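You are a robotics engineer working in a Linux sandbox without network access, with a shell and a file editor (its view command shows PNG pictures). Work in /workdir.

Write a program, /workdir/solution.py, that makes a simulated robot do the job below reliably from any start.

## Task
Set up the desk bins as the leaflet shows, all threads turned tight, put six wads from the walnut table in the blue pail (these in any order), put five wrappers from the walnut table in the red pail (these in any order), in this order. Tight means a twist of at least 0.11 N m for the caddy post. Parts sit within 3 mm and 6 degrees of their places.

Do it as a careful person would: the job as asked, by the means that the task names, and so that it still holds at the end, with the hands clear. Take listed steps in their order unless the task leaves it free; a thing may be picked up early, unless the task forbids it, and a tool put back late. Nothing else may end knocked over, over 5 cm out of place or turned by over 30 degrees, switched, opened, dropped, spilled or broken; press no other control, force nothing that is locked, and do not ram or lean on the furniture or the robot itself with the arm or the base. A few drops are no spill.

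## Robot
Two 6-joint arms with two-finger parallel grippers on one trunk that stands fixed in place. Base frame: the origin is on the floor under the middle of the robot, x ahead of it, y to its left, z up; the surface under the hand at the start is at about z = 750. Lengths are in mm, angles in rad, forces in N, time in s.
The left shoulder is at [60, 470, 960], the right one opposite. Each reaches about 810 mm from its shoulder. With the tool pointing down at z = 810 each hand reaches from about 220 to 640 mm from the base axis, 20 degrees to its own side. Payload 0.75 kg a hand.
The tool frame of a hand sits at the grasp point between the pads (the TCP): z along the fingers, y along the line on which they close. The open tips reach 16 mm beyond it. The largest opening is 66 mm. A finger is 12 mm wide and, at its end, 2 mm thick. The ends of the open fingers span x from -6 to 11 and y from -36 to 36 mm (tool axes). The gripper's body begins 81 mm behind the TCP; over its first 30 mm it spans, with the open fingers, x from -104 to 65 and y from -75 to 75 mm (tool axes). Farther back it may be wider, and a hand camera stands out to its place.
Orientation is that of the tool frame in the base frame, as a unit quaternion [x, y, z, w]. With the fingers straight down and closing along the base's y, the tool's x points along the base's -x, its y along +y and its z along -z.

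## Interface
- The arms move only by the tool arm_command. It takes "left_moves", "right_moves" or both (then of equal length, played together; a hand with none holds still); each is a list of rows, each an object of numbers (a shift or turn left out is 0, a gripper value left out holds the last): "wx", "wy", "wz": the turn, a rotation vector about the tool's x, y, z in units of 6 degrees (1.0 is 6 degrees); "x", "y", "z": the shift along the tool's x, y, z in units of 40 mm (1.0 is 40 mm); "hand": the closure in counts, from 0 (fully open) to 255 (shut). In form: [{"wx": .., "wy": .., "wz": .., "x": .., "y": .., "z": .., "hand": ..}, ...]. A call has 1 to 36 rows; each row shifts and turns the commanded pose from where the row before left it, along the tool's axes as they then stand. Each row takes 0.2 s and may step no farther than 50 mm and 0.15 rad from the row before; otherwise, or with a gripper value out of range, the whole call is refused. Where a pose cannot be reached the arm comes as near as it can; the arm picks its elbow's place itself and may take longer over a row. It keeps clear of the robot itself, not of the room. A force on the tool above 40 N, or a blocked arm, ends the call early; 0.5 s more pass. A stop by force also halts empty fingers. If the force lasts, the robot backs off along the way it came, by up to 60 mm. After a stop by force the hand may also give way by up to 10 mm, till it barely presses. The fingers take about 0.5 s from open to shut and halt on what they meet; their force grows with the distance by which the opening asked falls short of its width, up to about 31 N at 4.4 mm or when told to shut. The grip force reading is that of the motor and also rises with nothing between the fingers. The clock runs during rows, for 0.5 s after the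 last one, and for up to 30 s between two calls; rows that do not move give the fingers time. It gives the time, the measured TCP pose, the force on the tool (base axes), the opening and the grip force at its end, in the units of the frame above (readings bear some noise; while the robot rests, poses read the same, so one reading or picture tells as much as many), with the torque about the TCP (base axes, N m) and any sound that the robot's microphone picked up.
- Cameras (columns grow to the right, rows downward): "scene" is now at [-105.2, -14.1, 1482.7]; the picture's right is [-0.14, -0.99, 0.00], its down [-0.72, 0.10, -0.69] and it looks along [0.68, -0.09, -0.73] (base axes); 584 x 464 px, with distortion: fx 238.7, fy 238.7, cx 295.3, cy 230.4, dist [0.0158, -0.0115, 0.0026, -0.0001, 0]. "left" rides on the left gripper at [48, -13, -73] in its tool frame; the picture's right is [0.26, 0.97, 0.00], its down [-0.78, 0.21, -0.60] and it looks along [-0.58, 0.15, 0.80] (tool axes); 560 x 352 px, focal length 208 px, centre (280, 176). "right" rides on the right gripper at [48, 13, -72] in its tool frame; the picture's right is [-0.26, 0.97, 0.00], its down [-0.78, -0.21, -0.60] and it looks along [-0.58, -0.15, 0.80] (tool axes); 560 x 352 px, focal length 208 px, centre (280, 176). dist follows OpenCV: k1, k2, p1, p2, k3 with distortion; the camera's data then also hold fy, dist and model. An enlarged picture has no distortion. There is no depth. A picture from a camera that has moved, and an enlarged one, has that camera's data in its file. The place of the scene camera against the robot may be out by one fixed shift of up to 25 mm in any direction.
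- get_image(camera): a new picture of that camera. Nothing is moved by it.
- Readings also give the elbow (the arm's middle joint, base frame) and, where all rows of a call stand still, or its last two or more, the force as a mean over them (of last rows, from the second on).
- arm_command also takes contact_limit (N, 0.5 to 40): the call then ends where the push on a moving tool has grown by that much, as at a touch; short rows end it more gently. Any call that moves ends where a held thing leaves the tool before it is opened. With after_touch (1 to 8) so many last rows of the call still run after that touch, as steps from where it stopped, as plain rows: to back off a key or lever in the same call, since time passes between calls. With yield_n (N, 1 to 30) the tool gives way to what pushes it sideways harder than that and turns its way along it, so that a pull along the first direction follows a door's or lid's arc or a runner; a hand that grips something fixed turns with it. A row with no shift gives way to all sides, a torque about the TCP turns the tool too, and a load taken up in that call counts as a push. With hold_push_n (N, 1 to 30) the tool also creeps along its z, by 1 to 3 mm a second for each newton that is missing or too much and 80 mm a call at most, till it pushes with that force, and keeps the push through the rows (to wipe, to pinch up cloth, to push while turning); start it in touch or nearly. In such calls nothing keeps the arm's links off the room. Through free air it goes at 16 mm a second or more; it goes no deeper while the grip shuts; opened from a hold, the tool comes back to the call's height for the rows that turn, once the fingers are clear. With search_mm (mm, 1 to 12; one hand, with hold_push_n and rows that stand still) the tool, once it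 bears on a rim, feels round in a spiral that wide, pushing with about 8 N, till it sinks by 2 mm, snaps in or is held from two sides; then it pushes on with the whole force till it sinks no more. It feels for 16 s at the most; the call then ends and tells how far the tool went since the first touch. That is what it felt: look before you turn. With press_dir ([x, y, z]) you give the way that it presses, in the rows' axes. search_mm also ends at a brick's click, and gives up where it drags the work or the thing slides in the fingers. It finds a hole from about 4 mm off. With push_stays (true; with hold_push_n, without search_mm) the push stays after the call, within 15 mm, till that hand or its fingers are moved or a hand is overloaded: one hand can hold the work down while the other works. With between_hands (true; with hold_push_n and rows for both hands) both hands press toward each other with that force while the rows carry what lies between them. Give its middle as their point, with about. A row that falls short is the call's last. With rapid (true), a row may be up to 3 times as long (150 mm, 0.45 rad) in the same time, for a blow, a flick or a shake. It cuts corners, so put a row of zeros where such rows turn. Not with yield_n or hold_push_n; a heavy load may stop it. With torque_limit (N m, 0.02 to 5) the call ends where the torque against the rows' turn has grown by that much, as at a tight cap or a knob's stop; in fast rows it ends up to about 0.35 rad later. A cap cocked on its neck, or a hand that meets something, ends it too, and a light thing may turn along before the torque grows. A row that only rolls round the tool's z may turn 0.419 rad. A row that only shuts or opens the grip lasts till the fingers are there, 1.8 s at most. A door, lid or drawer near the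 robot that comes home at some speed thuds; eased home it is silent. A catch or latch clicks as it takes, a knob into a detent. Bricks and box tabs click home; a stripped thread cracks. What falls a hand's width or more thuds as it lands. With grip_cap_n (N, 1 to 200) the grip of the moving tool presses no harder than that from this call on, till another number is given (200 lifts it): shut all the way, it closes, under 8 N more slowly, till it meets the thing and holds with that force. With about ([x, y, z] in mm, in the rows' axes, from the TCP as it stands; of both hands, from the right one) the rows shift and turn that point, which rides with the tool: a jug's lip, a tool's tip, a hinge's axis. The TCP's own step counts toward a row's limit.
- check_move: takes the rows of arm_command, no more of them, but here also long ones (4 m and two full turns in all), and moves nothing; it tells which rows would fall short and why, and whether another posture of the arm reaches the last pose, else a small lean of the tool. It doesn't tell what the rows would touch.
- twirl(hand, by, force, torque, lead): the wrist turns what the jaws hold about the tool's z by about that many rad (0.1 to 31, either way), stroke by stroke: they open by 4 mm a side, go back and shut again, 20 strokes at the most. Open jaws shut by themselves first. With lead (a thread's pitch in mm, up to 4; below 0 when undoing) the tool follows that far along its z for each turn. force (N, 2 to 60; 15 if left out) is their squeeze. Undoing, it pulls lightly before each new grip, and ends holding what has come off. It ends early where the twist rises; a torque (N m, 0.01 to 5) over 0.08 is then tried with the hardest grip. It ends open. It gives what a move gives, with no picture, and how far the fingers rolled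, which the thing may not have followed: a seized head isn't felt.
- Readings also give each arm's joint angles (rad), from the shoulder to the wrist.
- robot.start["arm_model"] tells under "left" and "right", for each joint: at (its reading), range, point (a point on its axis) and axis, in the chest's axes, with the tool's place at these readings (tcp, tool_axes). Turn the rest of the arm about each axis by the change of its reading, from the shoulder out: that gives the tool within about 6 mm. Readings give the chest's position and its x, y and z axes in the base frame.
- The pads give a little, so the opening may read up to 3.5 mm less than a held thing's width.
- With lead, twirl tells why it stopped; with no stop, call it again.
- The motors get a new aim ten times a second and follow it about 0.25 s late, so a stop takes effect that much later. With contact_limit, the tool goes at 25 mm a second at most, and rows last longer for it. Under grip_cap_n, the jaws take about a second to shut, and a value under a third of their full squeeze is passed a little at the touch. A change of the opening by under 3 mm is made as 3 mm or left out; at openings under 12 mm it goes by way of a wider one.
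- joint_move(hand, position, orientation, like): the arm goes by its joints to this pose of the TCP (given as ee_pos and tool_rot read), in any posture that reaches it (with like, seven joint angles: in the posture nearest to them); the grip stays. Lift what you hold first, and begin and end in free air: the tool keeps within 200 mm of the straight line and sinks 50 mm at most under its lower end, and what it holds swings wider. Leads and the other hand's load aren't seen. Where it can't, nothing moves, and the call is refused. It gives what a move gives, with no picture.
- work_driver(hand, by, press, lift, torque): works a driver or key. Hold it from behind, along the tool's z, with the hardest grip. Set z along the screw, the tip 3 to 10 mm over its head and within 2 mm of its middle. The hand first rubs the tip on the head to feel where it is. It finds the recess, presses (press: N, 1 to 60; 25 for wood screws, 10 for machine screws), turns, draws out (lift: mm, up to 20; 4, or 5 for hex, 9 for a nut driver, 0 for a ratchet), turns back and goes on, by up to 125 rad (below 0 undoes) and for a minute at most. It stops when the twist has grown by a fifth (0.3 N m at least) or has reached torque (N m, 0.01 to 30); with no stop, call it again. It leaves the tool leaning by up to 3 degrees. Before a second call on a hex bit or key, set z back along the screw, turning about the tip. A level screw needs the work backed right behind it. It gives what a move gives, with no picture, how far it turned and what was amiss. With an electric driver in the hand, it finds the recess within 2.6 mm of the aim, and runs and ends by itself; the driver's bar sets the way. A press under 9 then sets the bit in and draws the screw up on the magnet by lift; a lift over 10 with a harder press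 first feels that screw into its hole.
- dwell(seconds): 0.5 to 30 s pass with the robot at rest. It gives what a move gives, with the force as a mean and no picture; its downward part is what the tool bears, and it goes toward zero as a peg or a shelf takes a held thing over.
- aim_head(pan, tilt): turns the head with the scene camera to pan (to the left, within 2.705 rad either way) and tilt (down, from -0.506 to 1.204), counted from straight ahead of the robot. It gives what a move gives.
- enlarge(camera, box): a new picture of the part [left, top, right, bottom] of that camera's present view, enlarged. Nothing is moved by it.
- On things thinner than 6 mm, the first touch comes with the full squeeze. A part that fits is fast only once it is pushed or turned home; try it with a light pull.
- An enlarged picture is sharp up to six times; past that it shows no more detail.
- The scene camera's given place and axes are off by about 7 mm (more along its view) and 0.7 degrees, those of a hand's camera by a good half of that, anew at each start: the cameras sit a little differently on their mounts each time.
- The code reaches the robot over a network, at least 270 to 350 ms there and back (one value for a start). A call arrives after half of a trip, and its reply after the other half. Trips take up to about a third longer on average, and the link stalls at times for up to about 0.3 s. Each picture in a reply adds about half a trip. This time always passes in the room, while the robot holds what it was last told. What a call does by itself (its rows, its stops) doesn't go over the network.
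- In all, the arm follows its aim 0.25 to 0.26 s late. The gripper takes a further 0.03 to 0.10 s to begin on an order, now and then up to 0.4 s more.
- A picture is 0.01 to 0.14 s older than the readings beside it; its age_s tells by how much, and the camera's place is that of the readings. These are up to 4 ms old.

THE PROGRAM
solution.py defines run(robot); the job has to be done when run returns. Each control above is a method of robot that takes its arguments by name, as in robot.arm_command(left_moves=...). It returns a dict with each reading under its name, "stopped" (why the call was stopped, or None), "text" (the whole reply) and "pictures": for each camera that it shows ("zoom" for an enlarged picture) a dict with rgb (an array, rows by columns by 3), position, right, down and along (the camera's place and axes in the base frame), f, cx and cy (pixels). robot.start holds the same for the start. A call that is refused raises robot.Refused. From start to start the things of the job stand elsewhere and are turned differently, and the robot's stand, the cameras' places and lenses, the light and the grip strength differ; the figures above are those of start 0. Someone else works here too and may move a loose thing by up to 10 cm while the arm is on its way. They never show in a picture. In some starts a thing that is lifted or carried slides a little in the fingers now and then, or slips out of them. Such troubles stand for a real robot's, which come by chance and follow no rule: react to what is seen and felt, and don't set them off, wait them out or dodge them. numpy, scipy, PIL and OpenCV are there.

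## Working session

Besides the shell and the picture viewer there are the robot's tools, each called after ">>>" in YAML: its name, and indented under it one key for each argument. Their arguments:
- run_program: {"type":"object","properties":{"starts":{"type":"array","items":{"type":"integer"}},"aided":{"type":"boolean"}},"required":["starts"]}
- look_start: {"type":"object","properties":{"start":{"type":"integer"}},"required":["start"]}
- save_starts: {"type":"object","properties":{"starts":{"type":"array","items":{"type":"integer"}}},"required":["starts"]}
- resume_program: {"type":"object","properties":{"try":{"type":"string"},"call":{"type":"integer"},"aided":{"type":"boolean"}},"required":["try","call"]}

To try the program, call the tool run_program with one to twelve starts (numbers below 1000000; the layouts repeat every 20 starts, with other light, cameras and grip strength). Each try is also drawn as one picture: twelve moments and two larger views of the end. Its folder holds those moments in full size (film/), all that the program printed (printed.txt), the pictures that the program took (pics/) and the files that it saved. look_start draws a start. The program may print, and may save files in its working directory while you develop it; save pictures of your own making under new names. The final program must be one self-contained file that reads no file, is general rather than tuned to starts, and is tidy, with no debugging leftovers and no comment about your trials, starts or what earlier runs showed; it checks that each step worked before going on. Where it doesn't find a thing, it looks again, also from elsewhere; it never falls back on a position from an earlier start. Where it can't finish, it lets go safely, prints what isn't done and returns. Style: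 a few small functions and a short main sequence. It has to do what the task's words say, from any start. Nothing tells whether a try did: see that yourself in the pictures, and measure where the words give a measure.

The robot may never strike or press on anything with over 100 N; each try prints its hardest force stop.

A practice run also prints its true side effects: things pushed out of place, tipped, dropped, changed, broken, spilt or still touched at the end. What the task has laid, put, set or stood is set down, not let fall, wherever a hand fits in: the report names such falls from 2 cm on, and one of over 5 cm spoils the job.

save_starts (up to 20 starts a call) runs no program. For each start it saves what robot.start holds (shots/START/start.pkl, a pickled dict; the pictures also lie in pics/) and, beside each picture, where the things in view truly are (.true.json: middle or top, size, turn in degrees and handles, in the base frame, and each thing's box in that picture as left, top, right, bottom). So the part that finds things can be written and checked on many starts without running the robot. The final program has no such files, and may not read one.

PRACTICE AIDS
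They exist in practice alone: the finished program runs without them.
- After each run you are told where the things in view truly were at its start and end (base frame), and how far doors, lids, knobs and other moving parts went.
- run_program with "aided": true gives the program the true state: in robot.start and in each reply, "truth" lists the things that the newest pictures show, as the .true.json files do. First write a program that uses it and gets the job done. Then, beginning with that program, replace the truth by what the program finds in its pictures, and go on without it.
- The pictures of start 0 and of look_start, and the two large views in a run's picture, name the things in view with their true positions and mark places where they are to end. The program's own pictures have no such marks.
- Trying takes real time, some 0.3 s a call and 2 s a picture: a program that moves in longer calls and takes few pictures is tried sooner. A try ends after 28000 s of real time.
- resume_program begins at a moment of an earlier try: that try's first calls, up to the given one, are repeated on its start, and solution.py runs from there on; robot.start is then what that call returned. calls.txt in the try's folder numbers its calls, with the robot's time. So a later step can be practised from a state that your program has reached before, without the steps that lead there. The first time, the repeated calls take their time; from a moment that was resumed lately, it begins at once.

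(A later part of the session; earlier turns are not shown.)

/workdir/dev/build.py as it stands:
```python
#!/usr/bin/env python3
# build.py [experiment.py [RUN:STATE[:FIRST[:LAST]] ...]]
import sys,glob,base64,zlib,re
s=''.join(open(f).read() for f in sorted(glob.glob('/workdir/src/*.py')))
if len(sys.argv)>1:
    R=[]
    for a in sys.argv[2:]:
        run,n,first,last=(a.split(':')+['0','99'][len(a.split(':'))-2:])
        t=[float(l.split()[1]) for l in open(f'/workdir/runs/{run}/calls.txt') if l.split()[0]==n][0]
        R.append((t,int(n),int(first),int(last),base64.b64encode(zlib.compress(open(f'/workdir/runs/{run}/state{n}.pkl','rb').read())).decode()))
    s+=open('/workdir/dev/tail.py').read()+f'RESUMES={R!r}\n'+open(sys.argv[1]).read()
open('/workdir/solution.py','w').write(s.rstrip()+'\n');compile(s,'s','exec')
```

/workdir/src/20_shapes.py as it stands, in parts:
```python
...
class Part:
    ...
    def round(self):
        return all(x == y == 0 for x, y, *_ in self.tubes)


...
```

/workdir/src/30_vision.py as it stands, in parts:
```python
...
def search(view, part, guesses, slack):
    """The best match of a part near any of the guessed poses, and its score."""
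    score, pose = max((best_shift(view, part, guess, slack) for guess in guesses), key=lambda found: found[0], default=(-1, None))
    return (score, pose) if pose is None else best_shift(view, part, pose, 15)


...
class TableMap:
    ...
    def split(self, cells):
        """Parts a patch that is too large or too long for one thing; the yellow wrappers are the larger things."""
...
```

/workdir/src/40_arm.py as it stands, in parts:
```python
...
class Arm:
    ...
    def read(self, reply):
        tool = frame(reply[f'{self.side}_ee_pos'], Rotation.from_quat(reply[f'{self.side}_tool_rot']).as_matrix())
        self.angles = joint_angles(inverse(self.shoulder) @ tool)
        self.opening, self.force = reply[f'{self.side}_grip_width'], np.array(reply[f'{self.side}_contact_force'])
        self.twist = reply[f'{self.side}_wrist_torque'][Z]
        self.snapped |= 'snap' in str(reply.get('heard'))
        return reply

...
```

```bash
cd /workdir && sed -n 930,1060p runs/087_start158/calls.txt | awk '{printf "%s:%s:%s  ", $1,$2,substr($4,1,5)} END {print ""}'; cat dev/pic.py; cat dev/rs.sh; cat dev/whole.py; cat dev/tail.py
```

```text
930:1526.7:enlar  931:1527.3:enlar  932:1528.9:arm_c  933:1532.0:arm_c  934:1535.0:arm_c  935:1538.1:arm_c  936:1539.8:arm_c  937:1541.0:arm_c  938:1541.4:enlar  939:1541.9:enlar  940:1544.1:arm_c  941:1546.0:arm_c  942:1547.9:arm_c  943:1549.1:arm_c  944:1549.5:enlar  945:1550.0:enlar  946:1551.2:arm_c  947:1552.5:arm_c  948:1554.2:arm_c  949:1558.7:arm_c  950:1559.8:joint  951:1560.2:enlar  952:1560.7:enlar  953:1561.2:enlar  954:1561.8:enlar  955:1562.5:enlar  956:1563.6:enlar  957:1564.4:enlar  958:1565.8:arm_c  959:1569.9:arm_c  960:1570.2:enlar  961:1570.7:enlar  962:1572.1:arm_c  963:1573.8:arm_c  964:1575.8:arm_c  965:1576.9:arm_c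  966:1578.5:arm_c  967:1580.0:arm_c  968:1586.0:arm_c  969:1586.3:enlar  970:1586.9:enlar  971:1588.1:arm_c  972:1589.4:arm_c  973:1593.2:arm_c  974:1593.5:enlar  975:1594.0:enlar  976:1595.5:arm_c  977:1597.1:arm_c  978:1600.2:arm_c  979:1602.3:arm_c  980:1603.9:arm_c  981:1605.0:arm_c  982:1606.3:arm_c  983:1607.9:arm_c  984:1611.8:arm_c  985:1612.9:joint  986:1615.8:arm_c  987:1616.8:arm_c  988:1622.2:arm_c  989:1622.5:enlar  990:1623.2:enlar  991:1623.6:enlar  992:1624.2:enlar  993:1624.9:enlar  994:1630.9:arm_c  995:1631.3:enlar  996:1631.8:enlar  997:1632.5:enlar  998:1633.0:enlar  999:1634.5:arm_c  1000:1635.5:arm_c  1001:1636.6:arm_c  1002:1637.7:arm_c  1003:1638.0:enlar  1004:1638.5:enlar  1005:1639.8:arm_c  1006:1640.8:arm_c  1007:1641.8:arm_c  1008:1642.9:arm_c  1009:1648.2:arm_c  1010:1648.5:enlar  1011:1649.1:enlar  1012:1649.6:enlar  1013:1650.2:enlar  1014:1650.9:enlar  1015:1656.8:arm_c  1016:1657.9:arm_c  1017:1663.3:arm_c  1018:1663.6:enlar  1019:1664.2:enlar  1020:1664.7:enlar  1021:1665.3:enlar  1022:1666.0:enlar  1023:1672.0:arm_c  1024:1673.1:arm_c  1025:1678.4:arm_c  1026:1678.8:enlar  1027:1679.3:enlar  1028:1679.8:enlar  1029:1680.5:enlar  1030:1681.2:enlar  1031:1687.2:arm_c  1032:1688.3:arm_c  1033:1693.8:arm_c  1034:1694.1:enlar  1035:1694.7:enlar  1036:1695.1:enlar  1037:1695.7:enlar  1038:1701.8:arm_c  1039:1702.8:arm_c  1040:1708.1:arm_c  1041:1708.5:enlar  1042:1709.0:enlar  1043:1709.5:enlar  1044:1710.2:enlar  1045:1711.1:enlar  1046:1717.2:arm_c  1047:1718.3:arm_c  1048:1723.6:arm_c  1049:1723.9:enlar  1050:1724.5:enlar  1051:1725.0:enlar  1052:1725.7:enlar  1053:1726.5:enlar  1054:1732.7:arm_c  1055:1733.8:arm_c  1056:1739.2:arm_c  1057:1739.5:enlar  1058:1740.0:enlar  1059:1740.5:enlar  1060:1741.1:enlar  
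#!/usr/bin/env python3
# pic.py RUN:CALL ... [cols]  -> /tmp/m.png of the enlarged pictures (or fit overlays with f prefix) of these calls
import sys,glob,cv2,numpy as np,os
ims=[];cols=3;W=int(os.environ.get('W',480))
for a in sys.argv[1:]:
    if ':' not in a: cols=int(a);continue
    run,cs=a.split(':')
    for c in cs.split(','):
        if c[0]=='f':
            L=[cv2.imread(f) for f in sorted(glob.glob(f'/workdir/runs/{run}/fit{int(c[1:]):04d}_*.jpg'))]
        else:
            calls=[int(l.split()[0]) for l in open(f'/workdir/runs/{run}/calls.txt') if 'enlarge' in l]
            P=sorted(glob.glob(f'/workdir/runs/{run}/pics/*_zoom.png'),key=lambda f:int(os.path.basename(f).split('_')[0]))
            calls=calls[len(calls)-len(P):]
            L=[(255*(cv2.imread(P[calls.index(int(c))])/255.)**.75).astype(np.uint8)]
        for im in L:
            im=cv2.resize(im,(W,int(W*im.shape[0]/im.shape[1])),interpolation=cv2.INTER_AREA);cv2.putText(im,c,(4,16),0,.55,(0,255,0),2);ims.append(im)
h=max(i.shape[0] for i in ims);cols=min(cols,len(ims));M=np.zeros((-(-len(ims)//cols)*h,cols*W,3),np.uint8)
for k,i in enumerate(ims): M[k//cols*h:k//cols*h+i.shape[0],k%cols*W:k%cols*W+W]=i
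if os.path.exists('/tmp/m.png'): os.remove('/tmp/m.png')
cv2.imwrite('/tmp/m.png',M)
#!/bin/bash
# rs.sh RUN:STATE:FIRST[:LAST] ...
python3 dev/build.py dev/whole.py "$@"
def run(robot):
  try:
    b=begin(robot);steps(b,FIRST,LAST);park(b);b.look(apply(b.poses[CADDY],b.shape(CADDY).corners));say('DONE')
  except SystemExit: pass


# ================================================================ development hooks
import pickle, base64, zlib, time, traceback, functools
np.set_printoptions(suppress=True, linewidth=200, precision=1)
NAMES={'bin caddy':CADDY,'blue pail':BLUE_PAIL,'red pail':RED_PAIL,'caddy post':POST,'carrying knob':KNOB,'yellow pail ring':YELLOW_RING,'green pail ring':GREEN_RING,'blue sign':BLUE_SIGN,'red sign':RED_SIGN,'rack':RACK}
LOGF=open('trace.txt','w')
class Spy:
    def __init__(s,robot,n=0): s.r=robot;s.start=robot.start;s.Refused=robot.Refused;s.n=n;s.last=robot.start;s.truth=None
    def __getattr__(s,name):
        f=getattr(s.r,name)
        def call(**k):
            s.n+=1
            r=f(**k);s.last=r
            if r.get('truth') and r.get('pictures'): s.truth=r['truth']
            if name not in('enlarge','get_image','check_move'):
                side=k.get('hand') or ('left' if 'left_moves' in k else 'right');rows=k.get(side+'_moves',[])
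                o={a:b for a,b in k.items() if a not in('left_moves','right_moves','hand','position','orientation')}
                extra=[l for l in r['text'].split('\n') if not l.startswith(('stops so far','left joints','right joints','left_','right_','time_s','chest','head','truth'))]
                log(f"   {name[:5]} {side[0]} n={len(rows)} {o or ''} p={np.array(r[side+'_ee_pos'])} F={np.array(r[side+'_contact_force'])} w={r[side+'_grip_width']} T={r[side+'_wrist_torque'][2]} t={r['time_s']}",*[e[:260] for e in extra])
            return r
        return call
SPY=None
def log(*a): print(f'[{SPY.n}]',*a,file=LOGF,flush=True)
def say(*a): log('##',*a);print(f'[{SPY.n}]',*a)
def tilt_of(pose): return np.arccos(np.clip(pose[2,2],-1,1))
def show(x):
    if isinstance(x,Part): return x.name
    if isinstance(x,Arm): return x.side
    if isinstance(x,np.ndarray) and x.shape==(4,4): return f"<{x[:3,3]} y{yaw_of(x)/DEG:.1f} t{min(tilt_of(x),np.pi-tilt_of(x))/DEG:.1f}>"
    if isinstance(x,np.ndarray): return str(x) if x.size<8 else f'a{x.shape}'
    if isinstance(x,(tuple,list)): return '('+','.join(show(y) for y in x[:4])+')'
    if isinstance(x,(float,np.floating)): return f'{x:.2f}'
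    if isinstance(x,(int,str,bool,np.bool_)) or x is None: return str(x)
    return '.'
def traced(f,enter=False):
    @functools.wraps(f)
    def g(*a,**k):
        if enter: log('>',f.__name__,*[show(x) for x in a if not isinstance(x,Bench)])
        t=time.process_time()
        try: r=f(*a,**k)
        except Trouble as e:
            log('!',f.__name__,e);raise
        if not enter or r is not None: log('=',f.__name__,*[show(x) for x in a if not isinstance(x,Bench)],'->',show(r),f'{time.process_time()-t:.1f}s')
        return r
    return g
_fit=fit
DUMP=[p.name for p in (*LOOSE,CADDY)]
def fit(sights,guess,*a,**k):
    pose,share=_fit(sights,guess,*a,**k)
    if isinstance(sights[0][1],Part):
        if sights[0][0].rgb.shape[1]<900:
            log('  fit',sights[0][1].name,show(pose),'d',change_between(guess,pose)/[1,1,1,DEG,DEG,DEG],f'share {share:.2f}',*[f"TRUE {t['centre']} y{t.get('yaw')} t{t.get('tilt')}".replace('.0','') for t in SPY.truth or () if 'centre' in t and getattr(NAMES.get(t['name']),'name',0)==sights[0][1].name])
            if DUMP and sights[0][1].name in DUMP: pickle.dump(([(v.pose,v.f,v.centre,cv2.imencode('.png',v.hidden)[1]) for v,_ in sights],guess,a,k),open(f'fit{SPY.n:04d}.pkl','wb'))
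            for j,(v,part) in enumerate(sights):
                im=(255*(np.clip(v.rgb[:,:,::-1],0,255)/255.)**.7).astype(np.uint8);im[v.hidden>0]//=2
                for c,P,n in outline(v,part,pose):
                    for u in v.project(apply(pose,P)):
                        if np.all(abs(u)<3000): cv2.circle(im,tuple(int(round(q*16)) for q in u),9,(255,255,255),-1,cv2.LINE_AA,4)
                cv2.imwrite(f'fit{SPY.n:04d}_{j}.jpg',im)
    return pose,share
_settle=Arm.settle
def settle(self,pose,*a,**k):
    n=SPY.n;d0=change_between(pose,self.pose)/[1,1,1,DEG,DEG,DEG];r=_settle(self,pose,*a,**k)
    log('  settle',d0,'->',change_between(pose,self.pose)/[1,1,1,DEG,DEG,DEG],SPY.n-n);t=self.trim.copy();_weigh(self);log('  trim',np.round(t[1:3]/DEG,2).tolist(),'obs',np.round(self.trim[1:3]/DEG,2).tolist());self.trim=t;return r
Arm.settle=settle
_weigh=Arm.weigh
def weigh(self):
    t=self.trim.copy();_weigh(self);log('  weigh',np.round(t[1:3]/DEG,2).tolist(),'->',np.round(self.trim[1:3]/DEG,2).tolist())
Arm.weigh=weigh
_isdown=is_down
def is_down(b,arm,place,h):
    r=_isdown(b,arm,place,h);log('  is_down',arm.load.name,r,f'{height_above(arm,place):.1f}<{h:.1f}',change_between(place,arm.pose@arm.load_pose)/[1,1,1,DEG,DEG,DEG],'w',arm.opening);return r
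class Pk(pickle.Pickler):
    def persistent_id(s,o):
        if isinstance(o,Part): return next((('n',k) for k,v in NAMES.items() if v is o),('s',o.name,id(o)))
        if isinstance(o,Spy): return ('r',)
class Up(pickle.Unpickler):
    made={}
    def persistent_load(s,i):
        return NAMES[i[1]] if i[0]=='n' else SPY if i[0]=='r' else s.made.setdefault(i,scrap(i[1]))
def checkpoint(b,tag):
    v=lambda w:dict(f=w.f,cx=w.centre[0]+.5,cy=w.centre[1]+.5,shape=w.rgb.shape,pose=w.pose)
    d={k:x for k,x in vars(b).items() if k not in('left','right','arms','wide','map')}
    d['wide']=v(b.wide);d['arms']=[dict(vars(a),wide=v(a.wide)) for a in b.arms]
    with open(f'state{SPY.n}.pkl','wb') as f: Pk(f).dump(d)
    log('checkpoint',tag,SPY.n)
def restore(blob):
    import io
    d=Up(io.BytesIO(zlib.decompress(base64.b64decode(blob)))).load()
    v=lambda w:View(dict(w,rgb=np.zeros(w['shape'],np.uint8)),w['pose'])
    b=Bench.__new__(Bench);arms=[]
    for x in d.pop('arms'):
        a=Arm.__new__(Arm);a.snapped=False;vars(a).update(x);a.wide=v(a.wide);a.read(SPY.start);arms.append(a)
    vars(b).update(d);b.wide=v(b.wide);b.left,b.right=b.arms=tuple(arms);b.map=None
    if not any(a.load for a in arms): look_round(b)
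    return b
def begin(robot):
    global SPY,FIRST,LAST
    RESUME=min(RESUMES,key=lambda r:abs(r[0]-robot.start['time_s']),default=None) if robot.start['time_s']>1 else None
    FIRST,LAST=RESUME[2:4] if RESUME else (0,99)
    SPY=Spy(robot,RESUME[1] if RESUME else 0)
    for n in TRACE:
        if n in globals(): globals()[n]=traced(globals()[n],True)
    return restore(RESUME[4]) if RESUME else Bench(SPY)
TRACE='hook_in lead_to sight_owl put_in screw_tight tighten put_aside calibrate close_in set_down release shift_to pick_for fetch_caddy clear_lane drag_once hand_over examine snap_home put_in_pail way_into rake rake_free seek recover look_down_on'.split()

def steps(b,first,last=99):
    for name,f,*a in STEPS[first:last]:
        log('STEP',name);guarded(b,attempt,f,*a);checkpoint(b,name)
_attempt=attempt
def attempt(b,f,*a):
    @functools.wraps(f)
    def g(b,*a):
        try: return f(b,*a)
        except (Trouble,SPY.Refused) as e:
            say('trouble',f.__name__,*map(show,a),':',e);checkpoint(b,'trouble');raise
        except Exception:
            say('BUG',traceback.format_exc()[-700:]);checkpoint(b,'bug');raise
    return _attempt(b,g,*a)
_recover=recover
def recover(b):
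    try: return _recover(b)
    except Trouble as e:
        say('trouble in recover:',e);raise
    except Exception:
        say('BUG in recover',traceback.format_exc()[-700:]);raise
def guarded(b,f,*a):
    try: return f(b,*a)
    except Exception as e:
        say('FAILED',f.__name__,repr(e) if isinstance(e,Trouble) else traceback.format_exc()[-900:]);checkpoint(b,'failed');raise SystemExit
```

```bash
cd /workdir && dev/tables.py 087
```

```text
(no output)
```

View /tmp/m.png

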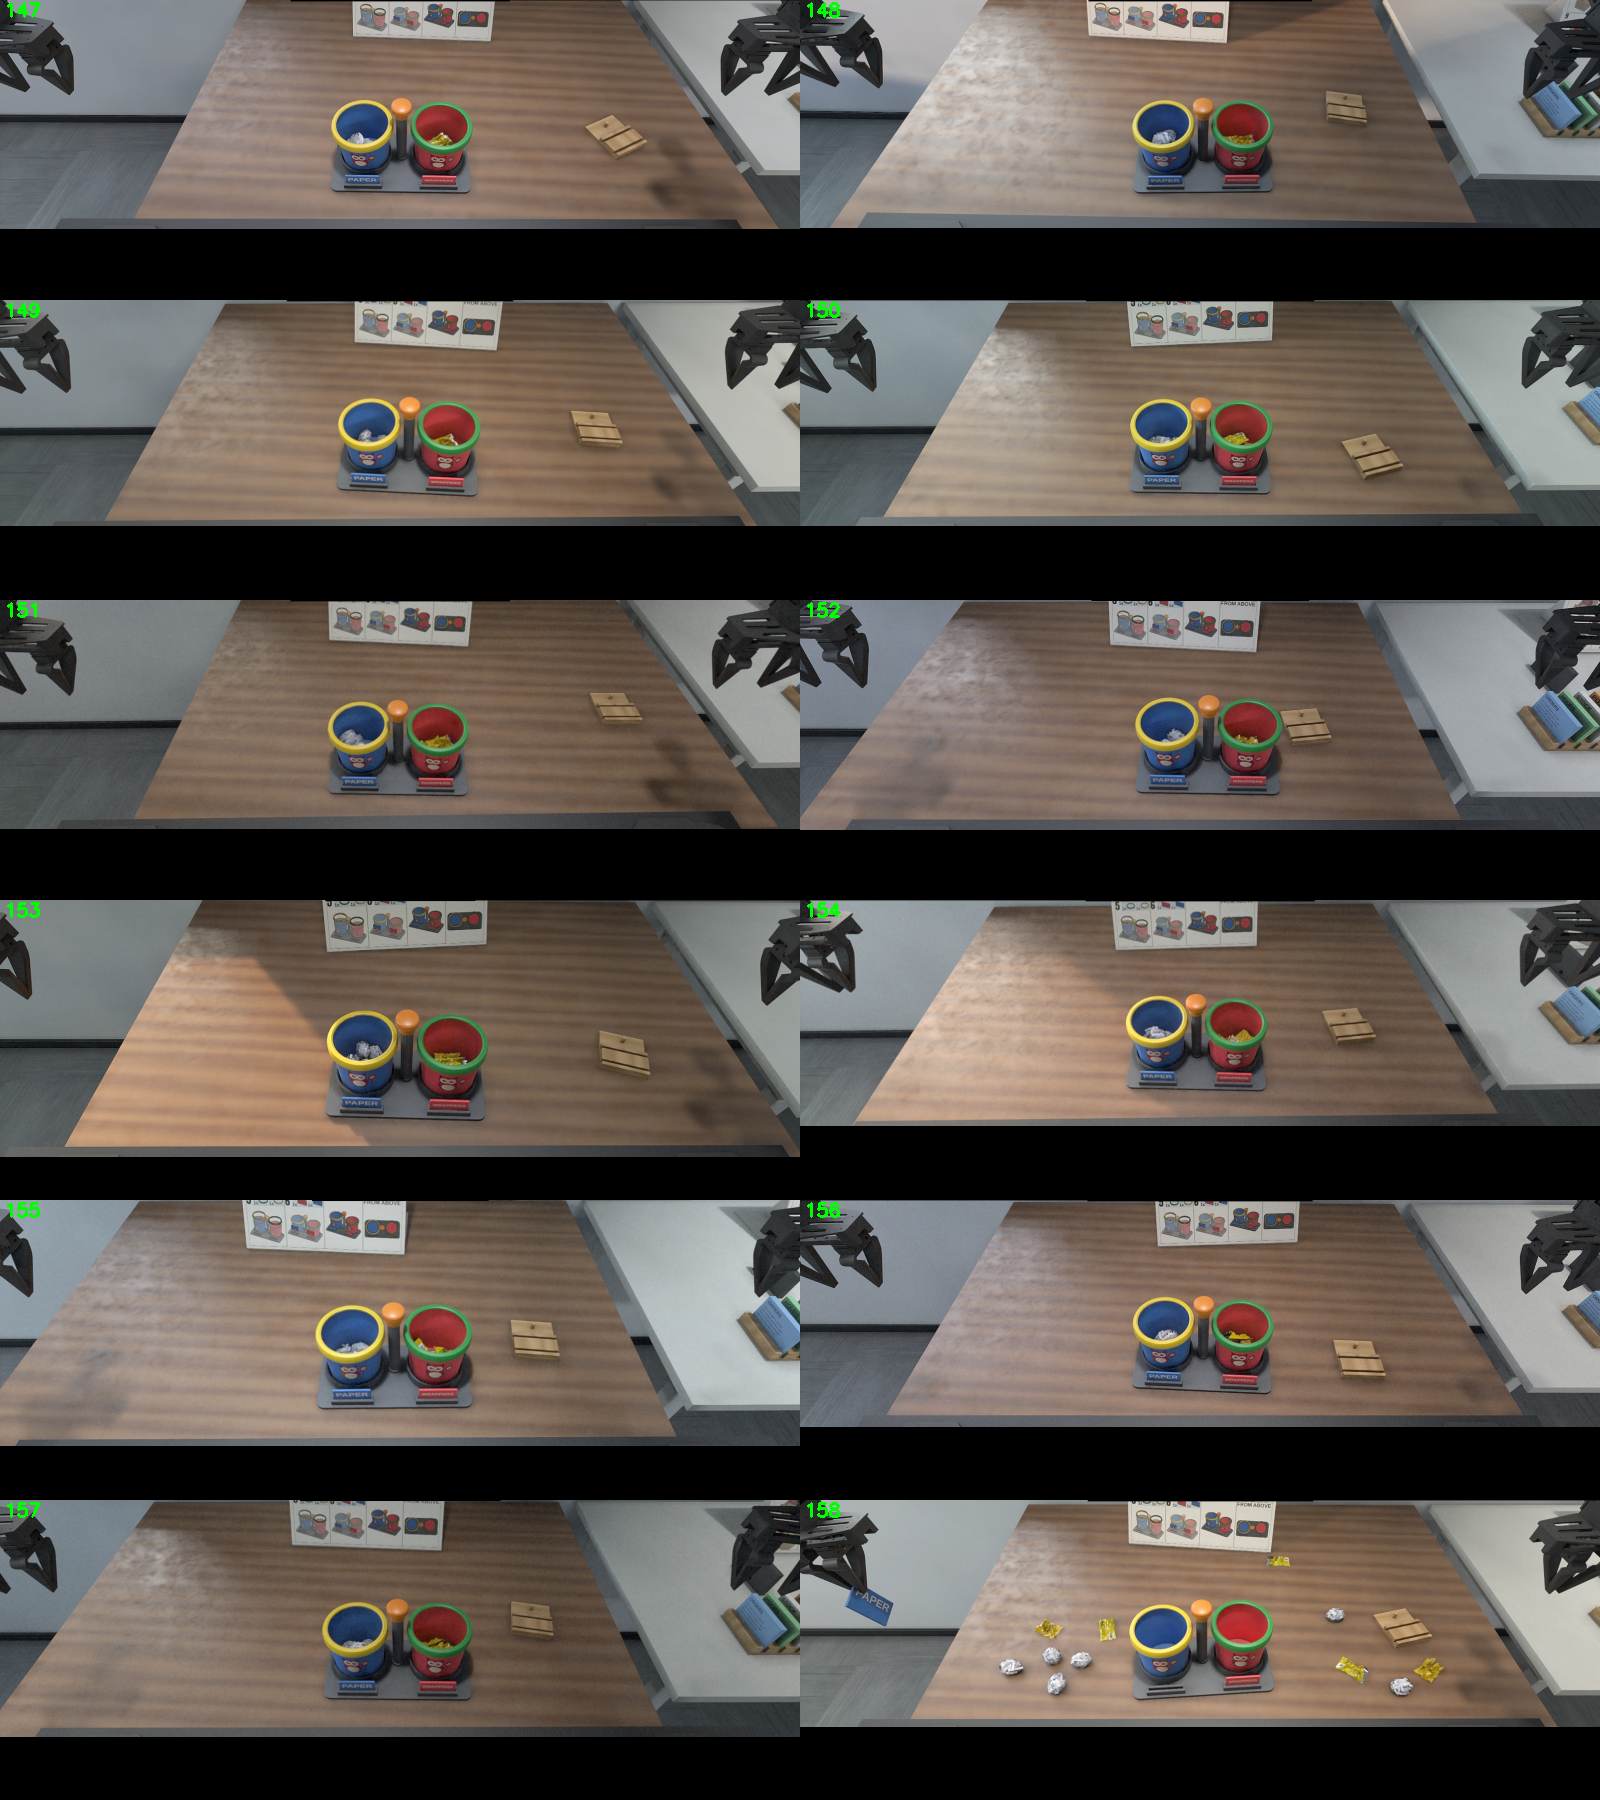

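```bash
cd /workdir && W=390 dev/pic.py 087_start158:969,970,974,975,989,990,995,996,997,998,1003,1004 4
```

```text
(no output)
```

View /tmp/m.png

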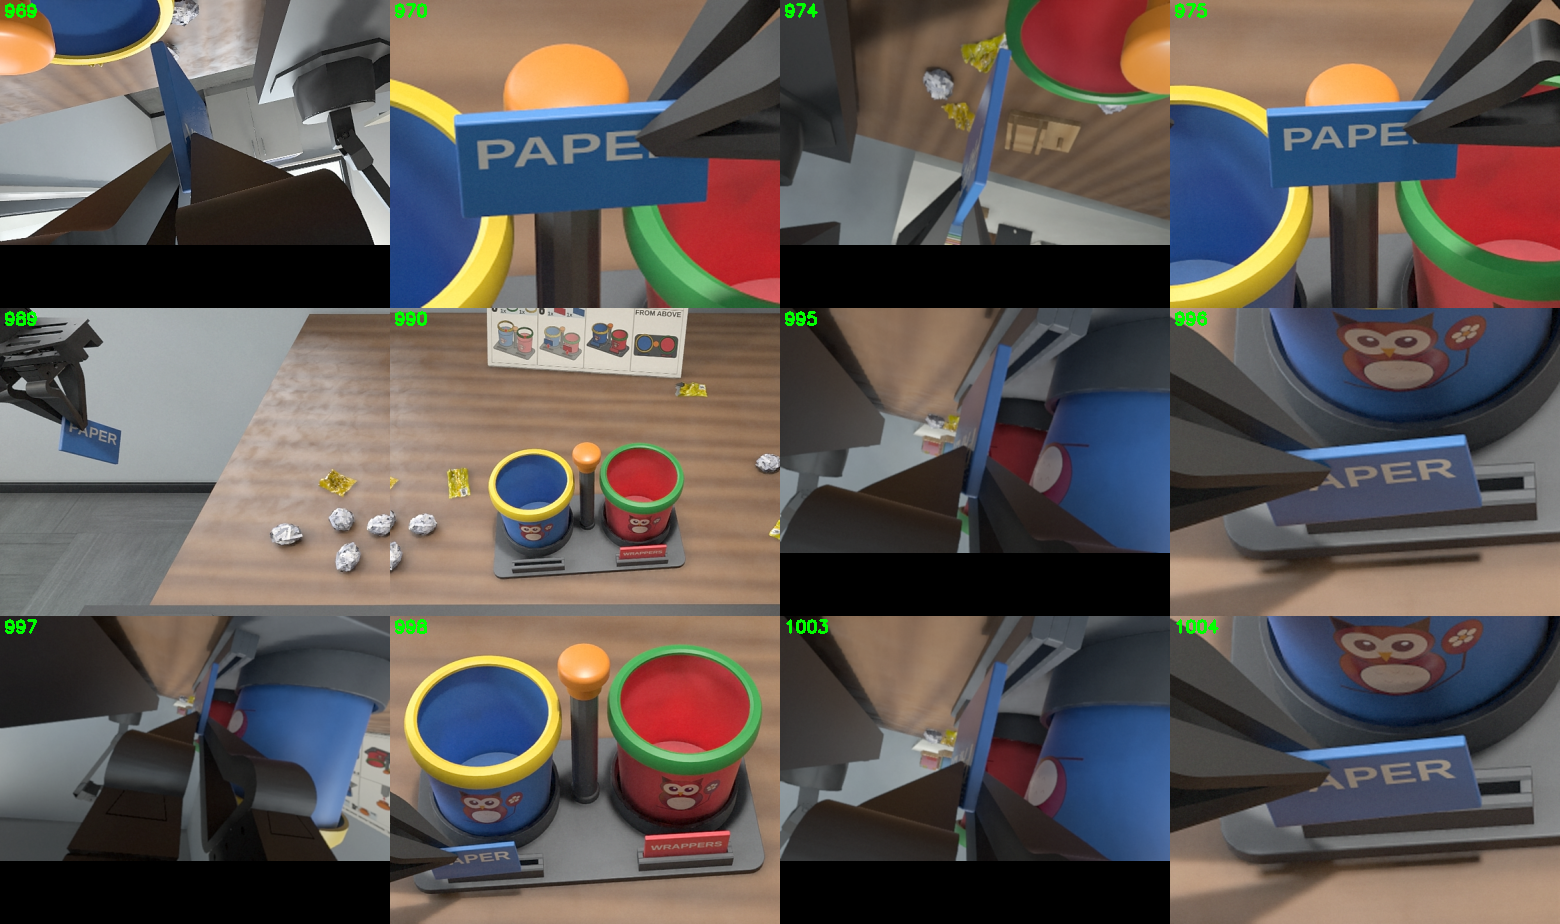

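```bash
cd /workdir && cat > solution.py <<'EOF'
def run(robot):
    print(robot.start['text'])
EOF
```

```text
(no output)
```

>>> resume_program:
  try: "087_start158"
  call: 1015

```text
start 158: the program ran to its end; ended at 1657 s after 0 calls; force stops 0; side effects: bins blue sign is still touched; picture: runs/088_start158/film.png
truly, at the start (base frame, mm): bin caddy middle [560.0, -64.0, 765.0], turned -92.0 degrees; blue pail middle [631.0, 234.0, 810.0], turned 83.0 degrees; blue sign middle [445.0, -480.0, 779.0], turned -77.0 degrees; red pail middle [595.0, -305.0, 810.0], turned -90.0 degrees; red sign middle [411.0, -487.0, 779.0], turned -77.0 degrees; caddy post middle [480.0, -472.0, 834.0], turned 103.0 degrees; carrying knob middle [519.0, 252.0, 767.0], turned -67.0 degrees; yellow pail ring middle [619.0, 456.0, 758.0], turned 49.0 degrees; green pail ring middle [597.0, -489.0, 758.0], turned -82.0 degrees; wad middle [426.0, 99.0, 763.0], turned -164.0 degrees; wad middle [433.0, -66.0, 763.0], turned 93.0 degrees; wad middle [362.0, 340.0, 762.0], turned 40.0 degrees; wad middle [283.0, -421.0, 762.0], turned -67.0 degrees; wad middle [298.0, 70.0, 761.0], turned 0.0 degrees; wad middle [482.0, -326.0, 763.0], turned 105.0 degrees; wrapper middle [512.0, 158.0, 760.0], turned 11.0 degrees
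truly, at the end (base frame, mm): bin caddy middle [340.0, 2.0, 765.0], turned -86.0 degrees; blue pail middle [347.0, 84.0, 818.0], turned -84.0 degrees; blue sign middle [260.0, 90.0, 814.0], turned -86.0 degrees; red pail middle [360.0, -79.0, 818.0], turned -87.0 degrees; red sign middle [284.0, -82.0, 779.0], turned -86.0 degrees; caddy post middle [354.0, 3.0, 842.0], turned -84.0 degrees; carrying knob middle [354.0, 3.0, 923.0], turned -123.0 degrees; yellow pail ring middle [347.0, 84.0, 874.0], turned 49.0 degrees; green pail ring middle [360.0, -79.0, 874.0], turned 12.0 degrees; wad middle [291.0, 312.0, 761.0], turned 0.0 degrees; blue pail top [347.0, 84.0, 762.0], turned -84.0 degrees; wad middle [351.0, 272.0, 763.0], turned -74.0 degrees; wad middle [332.0, 422.0, 763.0], turned 89.0 degrees; wad middle [283.0, -421.0, 762.0], turned -67.0 degrees; wad middle [362.0, 340.0, 762.0], turned 40.0 degrees; wad middle [482.0, -326.0, 763.0], turned 105.0 degrees
time_s: 1656.8
left_ee_pos: [237.3, 114.6, 824.5]
left_tool_rot: [0.621, 0.574, -0.356, 0.397]
left_contact_force: [-1.0, 1.7, 2.9]
left_wrist_torque: [0.09, 0.01, -0.03]
left_grip_width: 3.0
left_grasp_force: 33.0
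left_joint angles: [0.787, 0.452, 0.0, 2.48, 2.288, 0.979, -3.061]
left_elbow: [190.0, 339.0, 1204.1]
left hand out of reach, approached as far as the arm can: row 21 (row 21: the arm would meet the robot's body; short by 4.0 mm and 0.0 rad)
right_ee_pos: [279.8, -519.9, 1076.7]
right_tool_rot: [-0.001, 1.0, 0.003, -0.007]
right_contact_force: [0.6, 0.3, -0.2]
right_wrist_torque: [0.04, -0.01, 0.0]
right_grip_width: 12.9
right_grasp_force: 0.0
right_joint angles: [-0.225, -0.431, 0.0, 1.937, 0.002, 1.649, -0.227]
right_elbow: [-9.2, -454.2, 1256.9]
left joints allow a turn about the tool's z of: [0.0, -2.269]
chest position: [0.1, 0.1, 960.0]
chest axes: [[1.0, 0.0, 0.0], [0.0, 1.0, 0.0], [0.0, 0.0, 1.0]]
head pan, tilt: [-0.002, 0.852]
```

```bash
cd /workdir && python3 dev/build.py && cat src/75_caddy.py && grep -n "HOME\|SEATS\|WORK" src/*.py | head -30
```

```text
# ---------------------------------------------------------------- bringing the caddy within reach of both arms

WORK_X, WORK_YAW, TURNING_X = 346.0, -90 * DEG, 400.0
BY_BOTH_WELLS = Grips(from_above(slide(0, WELL_Y, 28) @ spin(Z, np.pi / 2), LEANS[2:-2]), 66, (50, 60))
WELL_WALLS = slide([[-WELL_X], [WELL_X]], WELL_Y) @ all_round(54.5, 0)
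BY_ONE_WALL = Grips(resting(from_above(WELL_WALLS) @ MID_PAD, 0, PLATE + 5), 26, (2.5, 10))
BY_ONE_WALL.drawbacks = np.linalg.norm(BY_ONE_WALL.poses[:, :2, 3], axis=1) / 40
FOOTPRINT = box_points((-150, 150), (-74, 74), (10, 25))


def workplace(bench):
    """The caddy's place: as far to the right of the middle as the right hand needs to stand upright over the post."""
    places = on_table(WORK_X, np.arange(0, -61, -5), WORK_YAW)
    elbow = bench.right.angles_for(places @ SEATS[POST] @ GRIPS['post'].upright().poses[0] @ slide(z=-HEADROOM))[:, 2]
    return places[np.argmax(np.minimum(elbow, 0.62))]


def turn_to_go(pose):
    return wrap(WORK_YAW - yaw_of(pose))


def caddy_lane(pose, goal):
    """The outline of the ground that the caddy will cross, and that the hands need beside it."""
    areas = [apply(pose, FOOTPRINT * [1.1, 1, 1]), apply(goal, FOOTPRINT * [1.25, 1.2, 1])]
    if abs(turn_to_go(pose)) > 35 * DEG:
        areas.append(circle(180, 0, TURNING_X))
    return cv2.convexHull(np.vstack(areas)[:, :2].astype(np.float32))[:, 0]


def clear_lane(bench):
    """Moves the small things out of the caddy's way as far as it can, each to the side of the arm that will need it."""
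    lane = caddy_lane(bench.poses[CADDY], workplace(bench))
    behind = bench.poses[CADDY][0, 3] + 40
    for _ in range(20):
        in_way = [part for part, pose in bench.poses.items() if part is not CADDY and part is not RACK and not part.sunk
                  and depth_in(lane, pose[None, :2, 3])[0] > -min(part.radius, 30) and pose[0, 3] < behind]
        if not (any(move_aside(bench, part, lane, wanted) for wanted in (True, False) for part in in_way)
                or any(rake_free(bench, part) for part in in_way if part not in LOOSE)):
            return


def move_aside(bench, part, lane, to_its_side):
    arm = bench.arm_for(part)
    spots = free_spots(bench, part, np.array([330, 330 * arm.sign]) if to_its_side else bench.poses[part][:2, 3], lane)
    return shift_to(bench, part, spots[in_easy_reach(arm, spots)] if to_its_side else spots, lambda place: True)


def next_stages(pose, goal):
    """Where the caddy might go next and by which grips, the best first."""
    x, y, yaw, turn = pose[0, 3], pose[1, 3], yaw_of(pose), turn_to_go(pose)
    if abs(turn) < 35 * DEG:
        yield goal, BY_BOTH_WELLS
        if x < TURNING_X + 40:
            yield goal, BY_ONE_WALL
    else:
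        for grips, share in itertools.product((BY_BOTH_WELLS, BY_ONE_WALL), (1, 0.5)):
            if x < TURNING_X + 40:
                yield on_table(TURNING_X, 0, yaw + share * np.clip(turn, -100 * DEG, 100 * DEG)), grips
        yield on_table(TURNING_X, 0, yaw), BY_BOTH_WELLS
    for grips, step, share in itertools.product((BY_BOTH_WELLS, BY_ONE_WALL), (130, 70), (1, 0.4)):
        if x > TURNING_X + 20:
            yield on_table(max(x - step, TURNING_X), y * share, yaw), grips
    yield on_table(x + 15, y + np.sign(y) * 40, yaw), BY_ONE_WALL


def drag_once(bench):
    """Takes the caddy a stage on; litter that could not be cleared is pushed along if there is no way past it."""
    for passed_over in ((CADDY,), (CADDY, *bench.litter('wad', 'wrapper'))):
        others = bench.room(dict.fromkeys(passed_over))
        for goal, grips in next_stages(bench.poses[CADDY], workplace(bench)):
            if stays_clear(others, between(bench.poses[CADDY], goal), FOOTPRINT) and lead_to(bench, CADDY, grips, goal):
                return bench.place_caddy(bench.poses[CADDY])
    raise Trouble('there is no way to draw the caddy nearer')


def fetch_caddy(bench, slack):
    for _ in range(8):
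        look_round(bench)
        if (abs(change_between(bench.poses[CADDY], workplace(bench))) < slack * np.array([7, 12, 1, 1, 1, 5 * DEG])).all():
            return
        clear_lane(bench)
        drag_once(bench)
    raise Trouble('the caddy does not come to its place')


src/20_shapes.py:117:SEATS = {POST: slide(0, WELL_Y, 16), KNOB: slide(0, WELL_Y, 156),
src/20_shapes.py:125:    return max(WELL_TOP - SEATS[part][2, 3], 0)
src/20_shapes.py:130:    pieces = [Piece(piece.colour if part in (POST, KNOB) else 'cover', apply(SEATS[part], piece.corners))
src/20_shapes.py:131:              for part in SEATS if part in mounted for piece in part.pieces if not piece.hole]
src/50_bench.py:46:        self.poses.update({part: self.poses[CADDY] @ SEATS[part] for part in self.mounted})
src/50_bench.py:53:            part_to_ring = inverse(SEATS[part]) @ SEATS[RING_OF[part]]
src/50_bench.py:133:            changes.update({part: None if changes[CADDY] is None else changes[CADDY] @ SEATS[part] for part in self.mounted})
src/75_caddy.py:3:WORK_X, WORK_YAW, TURNING_X = 346.0, -90 * DEG, 400.0
src/75_caddy.py:13:    places = on_table(WORK_X, np.arange(0, -61, -5), WORK_YAW)
src/75_caddy.py:14:    elbow = bench.right.angles_for(places @ SEATS[POST] @ GRIPS['post'].upright().poses[0] @ slide(z=-HEADROOM))[:, 2]
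src/75_caddy.py:19:    return wrap(WORK_YAW - yaw_of(pose))
src/80_steps.py:10:    return bench.poses[CADDY] @ SEATS[part]
```

```bash
cd /workdir && grep -l "robot's body" runs/0[6-8]*/trace.txt | head -40; grep -h "robot's body" runs/0[6-8]*/trace.txt | cut -c1-330 | head -20
```

```text
runs/079_start103/trace.txt
runs/079_start107/trace.txt
runs/086_start132/trace.txt
[1473]    arm_c r n=4 {'contact_limit': 20} p=[ 256.7 -375.1  782.3] F=[-1.8 -1.1  8.8] w=19.2 T=-0.01 t=2568.4 right hand out of reach, approached as far as the arm can: row 4 (row 4: the arm would meet the robot's body; short by 7.0 mm and 0.0 rad) stopped in row 4 (right hand): the force on the tool changed by as much as was 
[809]    arm_c r n=16  p=[ 190.7 -526.   909.6] F=[ 2.9 -1.4  1. ] w=65.5 T=0.02 t=1361.8 right hand out of reach, approached as far as the arm can: row 16 (row 16: the arm would meet the robot's body; short by 7.0 mm and 0.087 rad)
[303]    arm_c l n=3  p=[238.5 507.7 805.8] F=[ 2.3 -0.6  2.2] w=61.8 T=0.05 t=548.8 left hand out of reach, approached as far as the arm can: row 3 (row 3: the arm would meet the robot's body; short by 8.0 mm and 0.0 rad)
[304]    arm_c l n=11  p=[238.3 507.7 805.7] F=[ 0.8 -0.5  1.6] w=61.8 T=0.02 t=549.8 left hand out of reach, approached as far as the arm can: row 1 (row 1: the arm would meet the robot's body; short by 5.0 mm and 0.017 rad)
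[305]    arm_c l n=5 {'contact_limit': 10} p=[237.4 507.5 804.8] F=[0.5 0.5 2.5] w=61.8 T=0.0 t=550.8 left hand out of reach, approached as far as the arm can: row 1 (row 1: the arm would meet the robot's body; short by 7.0 mm and 0.017 rad)
[319]    arm_c l n=4 {'contact_limit': 10} p=[235.4 504.6 796.5] F=[ 0.6 -0.9  2.7] w=61.8 T=0.03 t=572.0 left hand out of reach, approached as far as the arm can: row 1 (row 1: the arm would meet the robot's body; short by 3.0 mm and 0.0 rad)
[333]    arm_c l n=4 {'contact_limit': 10} p=[234.3 505.1 797.2] F=[ 1.3 -0.4  1.9] w=61.8 T=0.04 t=592.9 left hand out of reach, approached as far as the arm can: row 1 (row 1: the arm would meet the robot's body; short by 4.0 mm and 0.0 rad)
```

```bash
cd /workdir && cat > /tmp/sg.py <<'EOF'
import glob,re,numpy as np
rows=[]
for f in sorted(glob.glob('runs/0[678]*/trace.txt')):
    L=open(f).read().split('\n');last={}
    cad=None
    for l in L:
        m=re.search(r'arm_c ([lr]) .*?p=\[([^\]]*)\]',l)
        if m: last[m[1]]=np.array(m[2].split(),float)
        m=re.search(r'fit bin caddy <\[([^\]]*)\] y(\S+)',l) or re.search(r'fit caddy <\[([^\]]*)\] y(\S+)',l)
        if m: cad=(np.array(m[1].split(),float),float(m[2]))
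        m=re.search(r'is_down (blue|red) sign True',l)
        if m and '<9.0' in l:
            rows.append((f.split('/')[1],m[1],last['l' if m[1]=='blue' else 'r'],cad))
for c in ('blue','red'):
    R=[r for r in rows if r[1]==c];P=np.array([r[2] for r in R])
    print(c,len(R),P.mean(0).round(1),P.std(0).round(1))
    for r in sorted(R,key=lambda r:r[2][0])[:8]: print('  ',r[0],r[2],r[3])
    C=np.array([[*r[3][0],r[3][1]] for r in R if r[3]]);print(' caddy',C.mean(0).round(1),C.std(0).round(1),C.min(0),C.max(0))
EOF
python3 /tmp/sg.py; sed -n 110,135p src/20_shapes.py; cat src/50_bench.py
```

```text
blue 86 [285.1 104.  801.4] [8.7 7.4 4.5]
   066_start58 [263.8 107.3 794.1] (array([343.9,   2.3, 750. ]), -89.5)
   081_start118 [267.4 108.8 794. ] (array([344.3,   1.2, 750. ]), -89.8)
   070_start77 [272.6  86.8 800.3] (array([335.4, -19.9, 750. ]), -92.5)
   072_start96 [272.7 102.6 804.2] (array([ 3.407e+02, -2.000e-01,  7.500e+02]), -90.4)
   082_start134 [272.7 106.3 795.5] (array([338.6,  -4.1, 750. ]), -90.2)
   081_start113 [272.9  97.3 805.6] (array([339.9,  -1.1, 750. ]), -91.4)
   072_start89 [273.2 100.2 801.8] (array([338.3,  -9.3, 750. ]), -91.4)
   072_start93 [274.4 109.7 804.3] (array([341.9,   5.5, 750. ]), -92.0)
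 caddy [344.4  -1.8 750.  -91.7] [4.8 7.1 0.  1.3] [334.2 -20.9 750.  -95.7] [354.8  15.9 750.  -86.2]
red 88 [ 279.7 -103.2  799.8] [10.3  6.9  4.2]
   070_start77 [ 253.8 -118.2  793.3] (array([335.6, -19.5, 750. ]), -92.6)
   082_start119 [260.2 -98.4 800.9] (array([339.3,  -6.2, 750. ]), -91.5)
   079_start100 [ 260.9 -118.8  798.4] (array([336.6, -21.1, 750. ]), -93.1)
   070_start82 [261.6 -94.6 795.3] (array([341.3,   5.1, 750. ]), -92.0)
   081_start108 [ 264.8 -106.7  800.2] (array([336. , -11.3, 750. ]), -91.9)
   070_start79 [ 265.4 -102.6  798. ] (array([342. ,  -9.6, 750. ]), -91.1)
   079_start99 [265.4 -96.6 799.1] (array([344.4,  -4.2, 750. ]), -92.0)
   079_start117 [ 265.8 -102.   793.4] (array([3.456e+02, 2.000e-01, 7.500e+02]), -91.0)
 caddy [344.5  -1.7 750.  -91.7] [4.9 7.1 0.  1.4] [334.  -21.1 750.  -95.9] [355.4  16.2 750.  -86.2]
RING_OF = dict(zip(PAILS, RINGS))
BLUE_SIGN, RED_SIGN = SIGNS = sign('blue'), sign('red')
RACK = Part('rack', [Piece('any', block((-52, 52), (-52, 58), (0, 29)))],
            [(x, y, 0, 30, 0, 29) for x in (-24, 24) for y in (-24, 28)], 75, 29)
RACK_FLOOR = 8.0
OWL = ((-5, 52, 13, 11, 1), (-13.3, 74.5, 9, 9.5, 1), (0.8, 74.5, 9, 9.5, 1),  # belly and eyes: degrees from the pail's front,
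       (-13, 75, 4, 4.5, 0.4), (0.2, 75, 4, 4.5, 0.4))  # height, half width, half height, paleness
SEATS = {POST: slide(0, WELL_Y, 16), KNOB: slide(0, WELL_Y, 156),
         BLUE_PAIL: slide(-WELL_X, WELL_Y, PLATE), RED_PAIL: slide(WELL_X, WELL_Y, PLATE),
         YELLOW_RING: slide(-WELL_X, WELL_Y, 116), GREEN_RING: slide(WELL_X, WELL_Y, 116),
         BLUE_SIGN: slide(-WELL_X, SLOT_Y, PLATE), RED_SIGN: slide(WELL_X, SLOT_Y, PLATE)}


def hidden_foot(part):
    """How much of a part's foot may be hidden when it is in its seat."""
    return max(WELL_TOP - SEATS[part][2, 3], 0)


def assembly(mounted):
    """The caddy and the parts on it as one shape; those that have play in their seats only cover it."""
    pieces = [Piece(piece.colour if part in (POST, KNOB) else 'cover', apply(SEATS[part], piece.corners))
              for part in SEATS if part in mounted for piece in part.pieces if not piece.hole]
    return replace(CADDY, pieces=CADDY.pieces + pieces)


# ---------------------------------------------------------------- what is where on the table

LOOSE = (BLUE_PAIL, RED_PAIL, YELLOW_RING, GREEN_RING, KNOB, RED_SIGN, BLUE_SIGN, POST)


class Bench:
    """The robot, and the poses of all things as they were last seen."""

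    def __init__(self, robot):
        self.robot = robot
        self.left, self.right = self.arms = Arm(robot, 'left'), Arm(robot, 'right')
        self.poses, self.mounted = {}, set()
        self.wide = self.map = None
        self.decoys = []  # places where the table only looks like litter to the scene camera
        self.failures, self.chance = 0, np.random.default_rng(0)
        self.leaflet = np.array([[TABLE_X[1], -100], [TABLE_X[1], 100], [TABLE_X[1] + 50, 0]])

    def vary(self, spread, count):
        """Random numbers that grow with the failures of the present step, so that no try repeats the last."""
        return self.chance.normal(0, spread * min(self.failures, 3), count)

    def aim_head(self):
        self.robot.aim_head(pan=0, tilt=0.85)
        picture = self.robot.get_image(camera='scene')['pictures']['scene']
        self.wide = View(picture, camera_pose(picture))

    def scene_view(self, picture):
        view = View(picture, self.wide.pose)
        for arm in self.arms:
            arm.hide(view, whole_arm=True)
        return view

    def look(self, points, margin=4):
        """An enlarged view of these points from the scene camera."""
        return self.scene_view(zoom(self.robot, 'scene', self.wide, self.wide.project(points), margin))

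    def overview(self):
        pixels = self.wide.project(block(TABLE_X, TABLE_Y, (TABLE, TABLE + 20)))
        (left, top), (right, bottom) = np.clip([pixels.min(0), pixels.max(0)], 0, self.wide.rgb.shape[1::-1])
        cuts = np.linspace(left, right, 4)
        tiles = [zoom(self.robot, 'scene', self.wide, np.array([[a, top - 6], [b, bottom]]), 3) for a, b in zip(cuts, cuts[1:])]
        return self.scene_view(stitch(tiles))

    def place_caddy(self, pose):
        self.poses[CADDY] = on_table(*pose[:2, 3], yaw_of(pose))
        self.poses.update({part: self.poses[CADDY] @ SEATS[part] for part in self.mounted})

    def shape(self, part):
        """The part as it shows now."""
        if part is CADDY:
            return assembly(self.mounted)
        if RING_OF.get(part) in self.mounted:
            part_to_ring = inverse(SEATS[part]) @ SEATS[RING_OF[part]]
            pieces = part.pieces + [piece.moved(part_to_ring) for piece in RING_OF[part].pieces]
            return replace(part, pieces=pieces, sunk=hidden_foot(part))
        return replace(part, sunk=hidden_foot(part)) if part in self.mounted else part

    def find_caddy(self, view, spread=ON_TABLE):
        """The caddy's pose: near where it was, or else where its blue and its red side show."""
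        shape = self.shape(CADDY)
        sides = (blobs(view, view.mask(part.colour), TABLE + (75 if part in self.mounted else PLATE), 900) for part in PAILS)
        guesses = [on_table(*(blue + red)[:2] / 2, np.arctan2(*(red - blue)[1::-1])) @ slide(y=-WELL_Y)
                   for blue, red in itertools.product(*sides) if abs(np.linalg.norm((red - blue)[:2]) - 2 * WELL_X) < 25]
        best, best_share = None, 0.4
        for guess in (self.poses.get(CADDY), search(view, shape, guesses, 20)[1]):
            if guess is not None and best_share < 0.6:
                pose, share = fit([(self.look(apply(guess, shape.corners)), shape)], guess, spread, (10, 7, 4, 2) * 2 + (1.2, 1.2))
                if share > best_share:
                    best, best_share = pose, share
        if best is None:
            raise Trouble('the caddy is not to be seen')
        return best

    def find(self, part, view):
        """The pose of a loose part wherever the view shows it; or None."""
        lift = RACK_FLOOR if part.sunk else 0
        seeds = blobs(view, view.mask(part.colour), TABLE + lift + (part.height + part.sunk) / 2, 250)
        if part is POST and BLUE_SIGN in self.poses:
            seeds = np.vstack([seeds, apply(self.poses[BLUE_SIGN], [0, 35, 0])])
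        seeds = [seed for seed in seeds if TABLE_X[0] < seed[0] < TABLE_X[1] and TABLE_Y[0] < seed[1] < TABLE_Y[1]]
        found = [search(view, part, [on_table(*seed[:2], yaw, lift) for yaw in part.yaws], part.radius + 20) for seed in seeds]
        least = 0.45 - 0.07 * min(self.failures, 4)  # a hand's camera will check a doubtful match
        right, left = self.map.sides if self.map else TABLE_Y
        for _, guess in sorted((hit for hit in found if hit[0] > 0.25), key=lambda hit: (not right < hit[1][1, 3] < left, -hit[0])):
            pose, share = fit([(view, part)], guess, ON_TABLE)
            if least - 0.15 < share < 0.55:
                pose, share = fit([(self.look(apply(pose, part.corners), 8), part)], pose, ON_TABLE)
            if share > least:
                return pose
        return None

    def survey(self):
        """Looks at the whole table and finds the loose parts and the litter anew, but for what an arm hides."""
        view = self.overview()
        caddy = self.find_caddy(view)
        self.poses = {part: pose for part, pose in self.poses.items() if part not in (self.left.load, self.right.load)
                      and (part in (CADDY, RACK) or (view.silhouette(part, pose) & view.hidden).any())}
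        self.place_caddy(caddy)
        self.note_parts(view)
        for part, offset in ((BLUE_SIGN, 0), (RED_SIGN, 35)):
            if part in self.poses and part not in self.mounted:
                self.poses[RACK] = self.poses[part] @ slide(0, offset, -RACK_FLOOR)
        if BLUE_SIGN not in self.poses and RED_SIGN in self.poses and RED_SIGN not in self.mounted:
            self.poses[BLUE_SIGN] = self.poses[RACK] @ slide(z=RACK_FLOOR)  # hidden behind the red one
        self.map = TableMap(view, TABLE_X, TABLE_Y, self.poses, whole_table=True)
        self.leaflet = cv2.convexHull(np.vstack([self.leaflet, self.map.leaflet()]).astype(np.float32))[:, 0]
        self.note_litter(self.map, self.decoys)

    def note_parts(self, view):
        """Seeks the loose parts that are missing; each known part's colours are first taken out of the view."""
        missing = [part for part in LOOSE if part not in (*self.poses, *self.mounted, self.left.load, self.right.load)]
        for part in (*self.kit(), *missing):
            pose = self.poses[part] if part in self.poses else self.find(part, view)
            if pose is not None and part is not RACK:
                self.poses[part] = pose
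                area = cv2.dilate(view.silhouette(part, pose, above=part.sunk), disc(5))
                for colour in {piece.colour for piece in part.pieces}:
                    view.mask(colour)[area > 0] = 0

    def note_litter(self, table_map, passed_over=()):
        known = [*passed_over, *(self.poses[piece] for piece in self.litter('wad', 'wrapper'))]
        for name, pose in table_map.litter(self.leaflet):
            if TABLE_X[0] < pose[0, 3] < TABLE_X[1] - 60 and all(distance(pose, other) > 38 for other in known):
                self.poses[scrap(name)] = pose

    def kit(self):
        return {part: pose for part, pose in self.poses.items() if part in (CADDY, RACK, *LOOSE)}

    def room(self, changes=()):
        """The room as it is, or with some things elsewhere or, for None, gone."""
        changes = dict(changes)
        if CADDY in changes:
            changes.update({part: None if changes[CADDY] is None else changes[CADDY] @ SEATS[part] for part in self.mounted})
        return Room({part: pose for part, pose in {**self.poses, **changes}.items() if pose is not None}, self.leaflet)

    def arm_for(self, part):
        return self.left if part in (KNOB, BLUE_PAIL, YELLOW_RING) or part.name == 'wad' else self.right

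    def litter(self, *names):
        return [part for part in self.poses if part.name in names]
```

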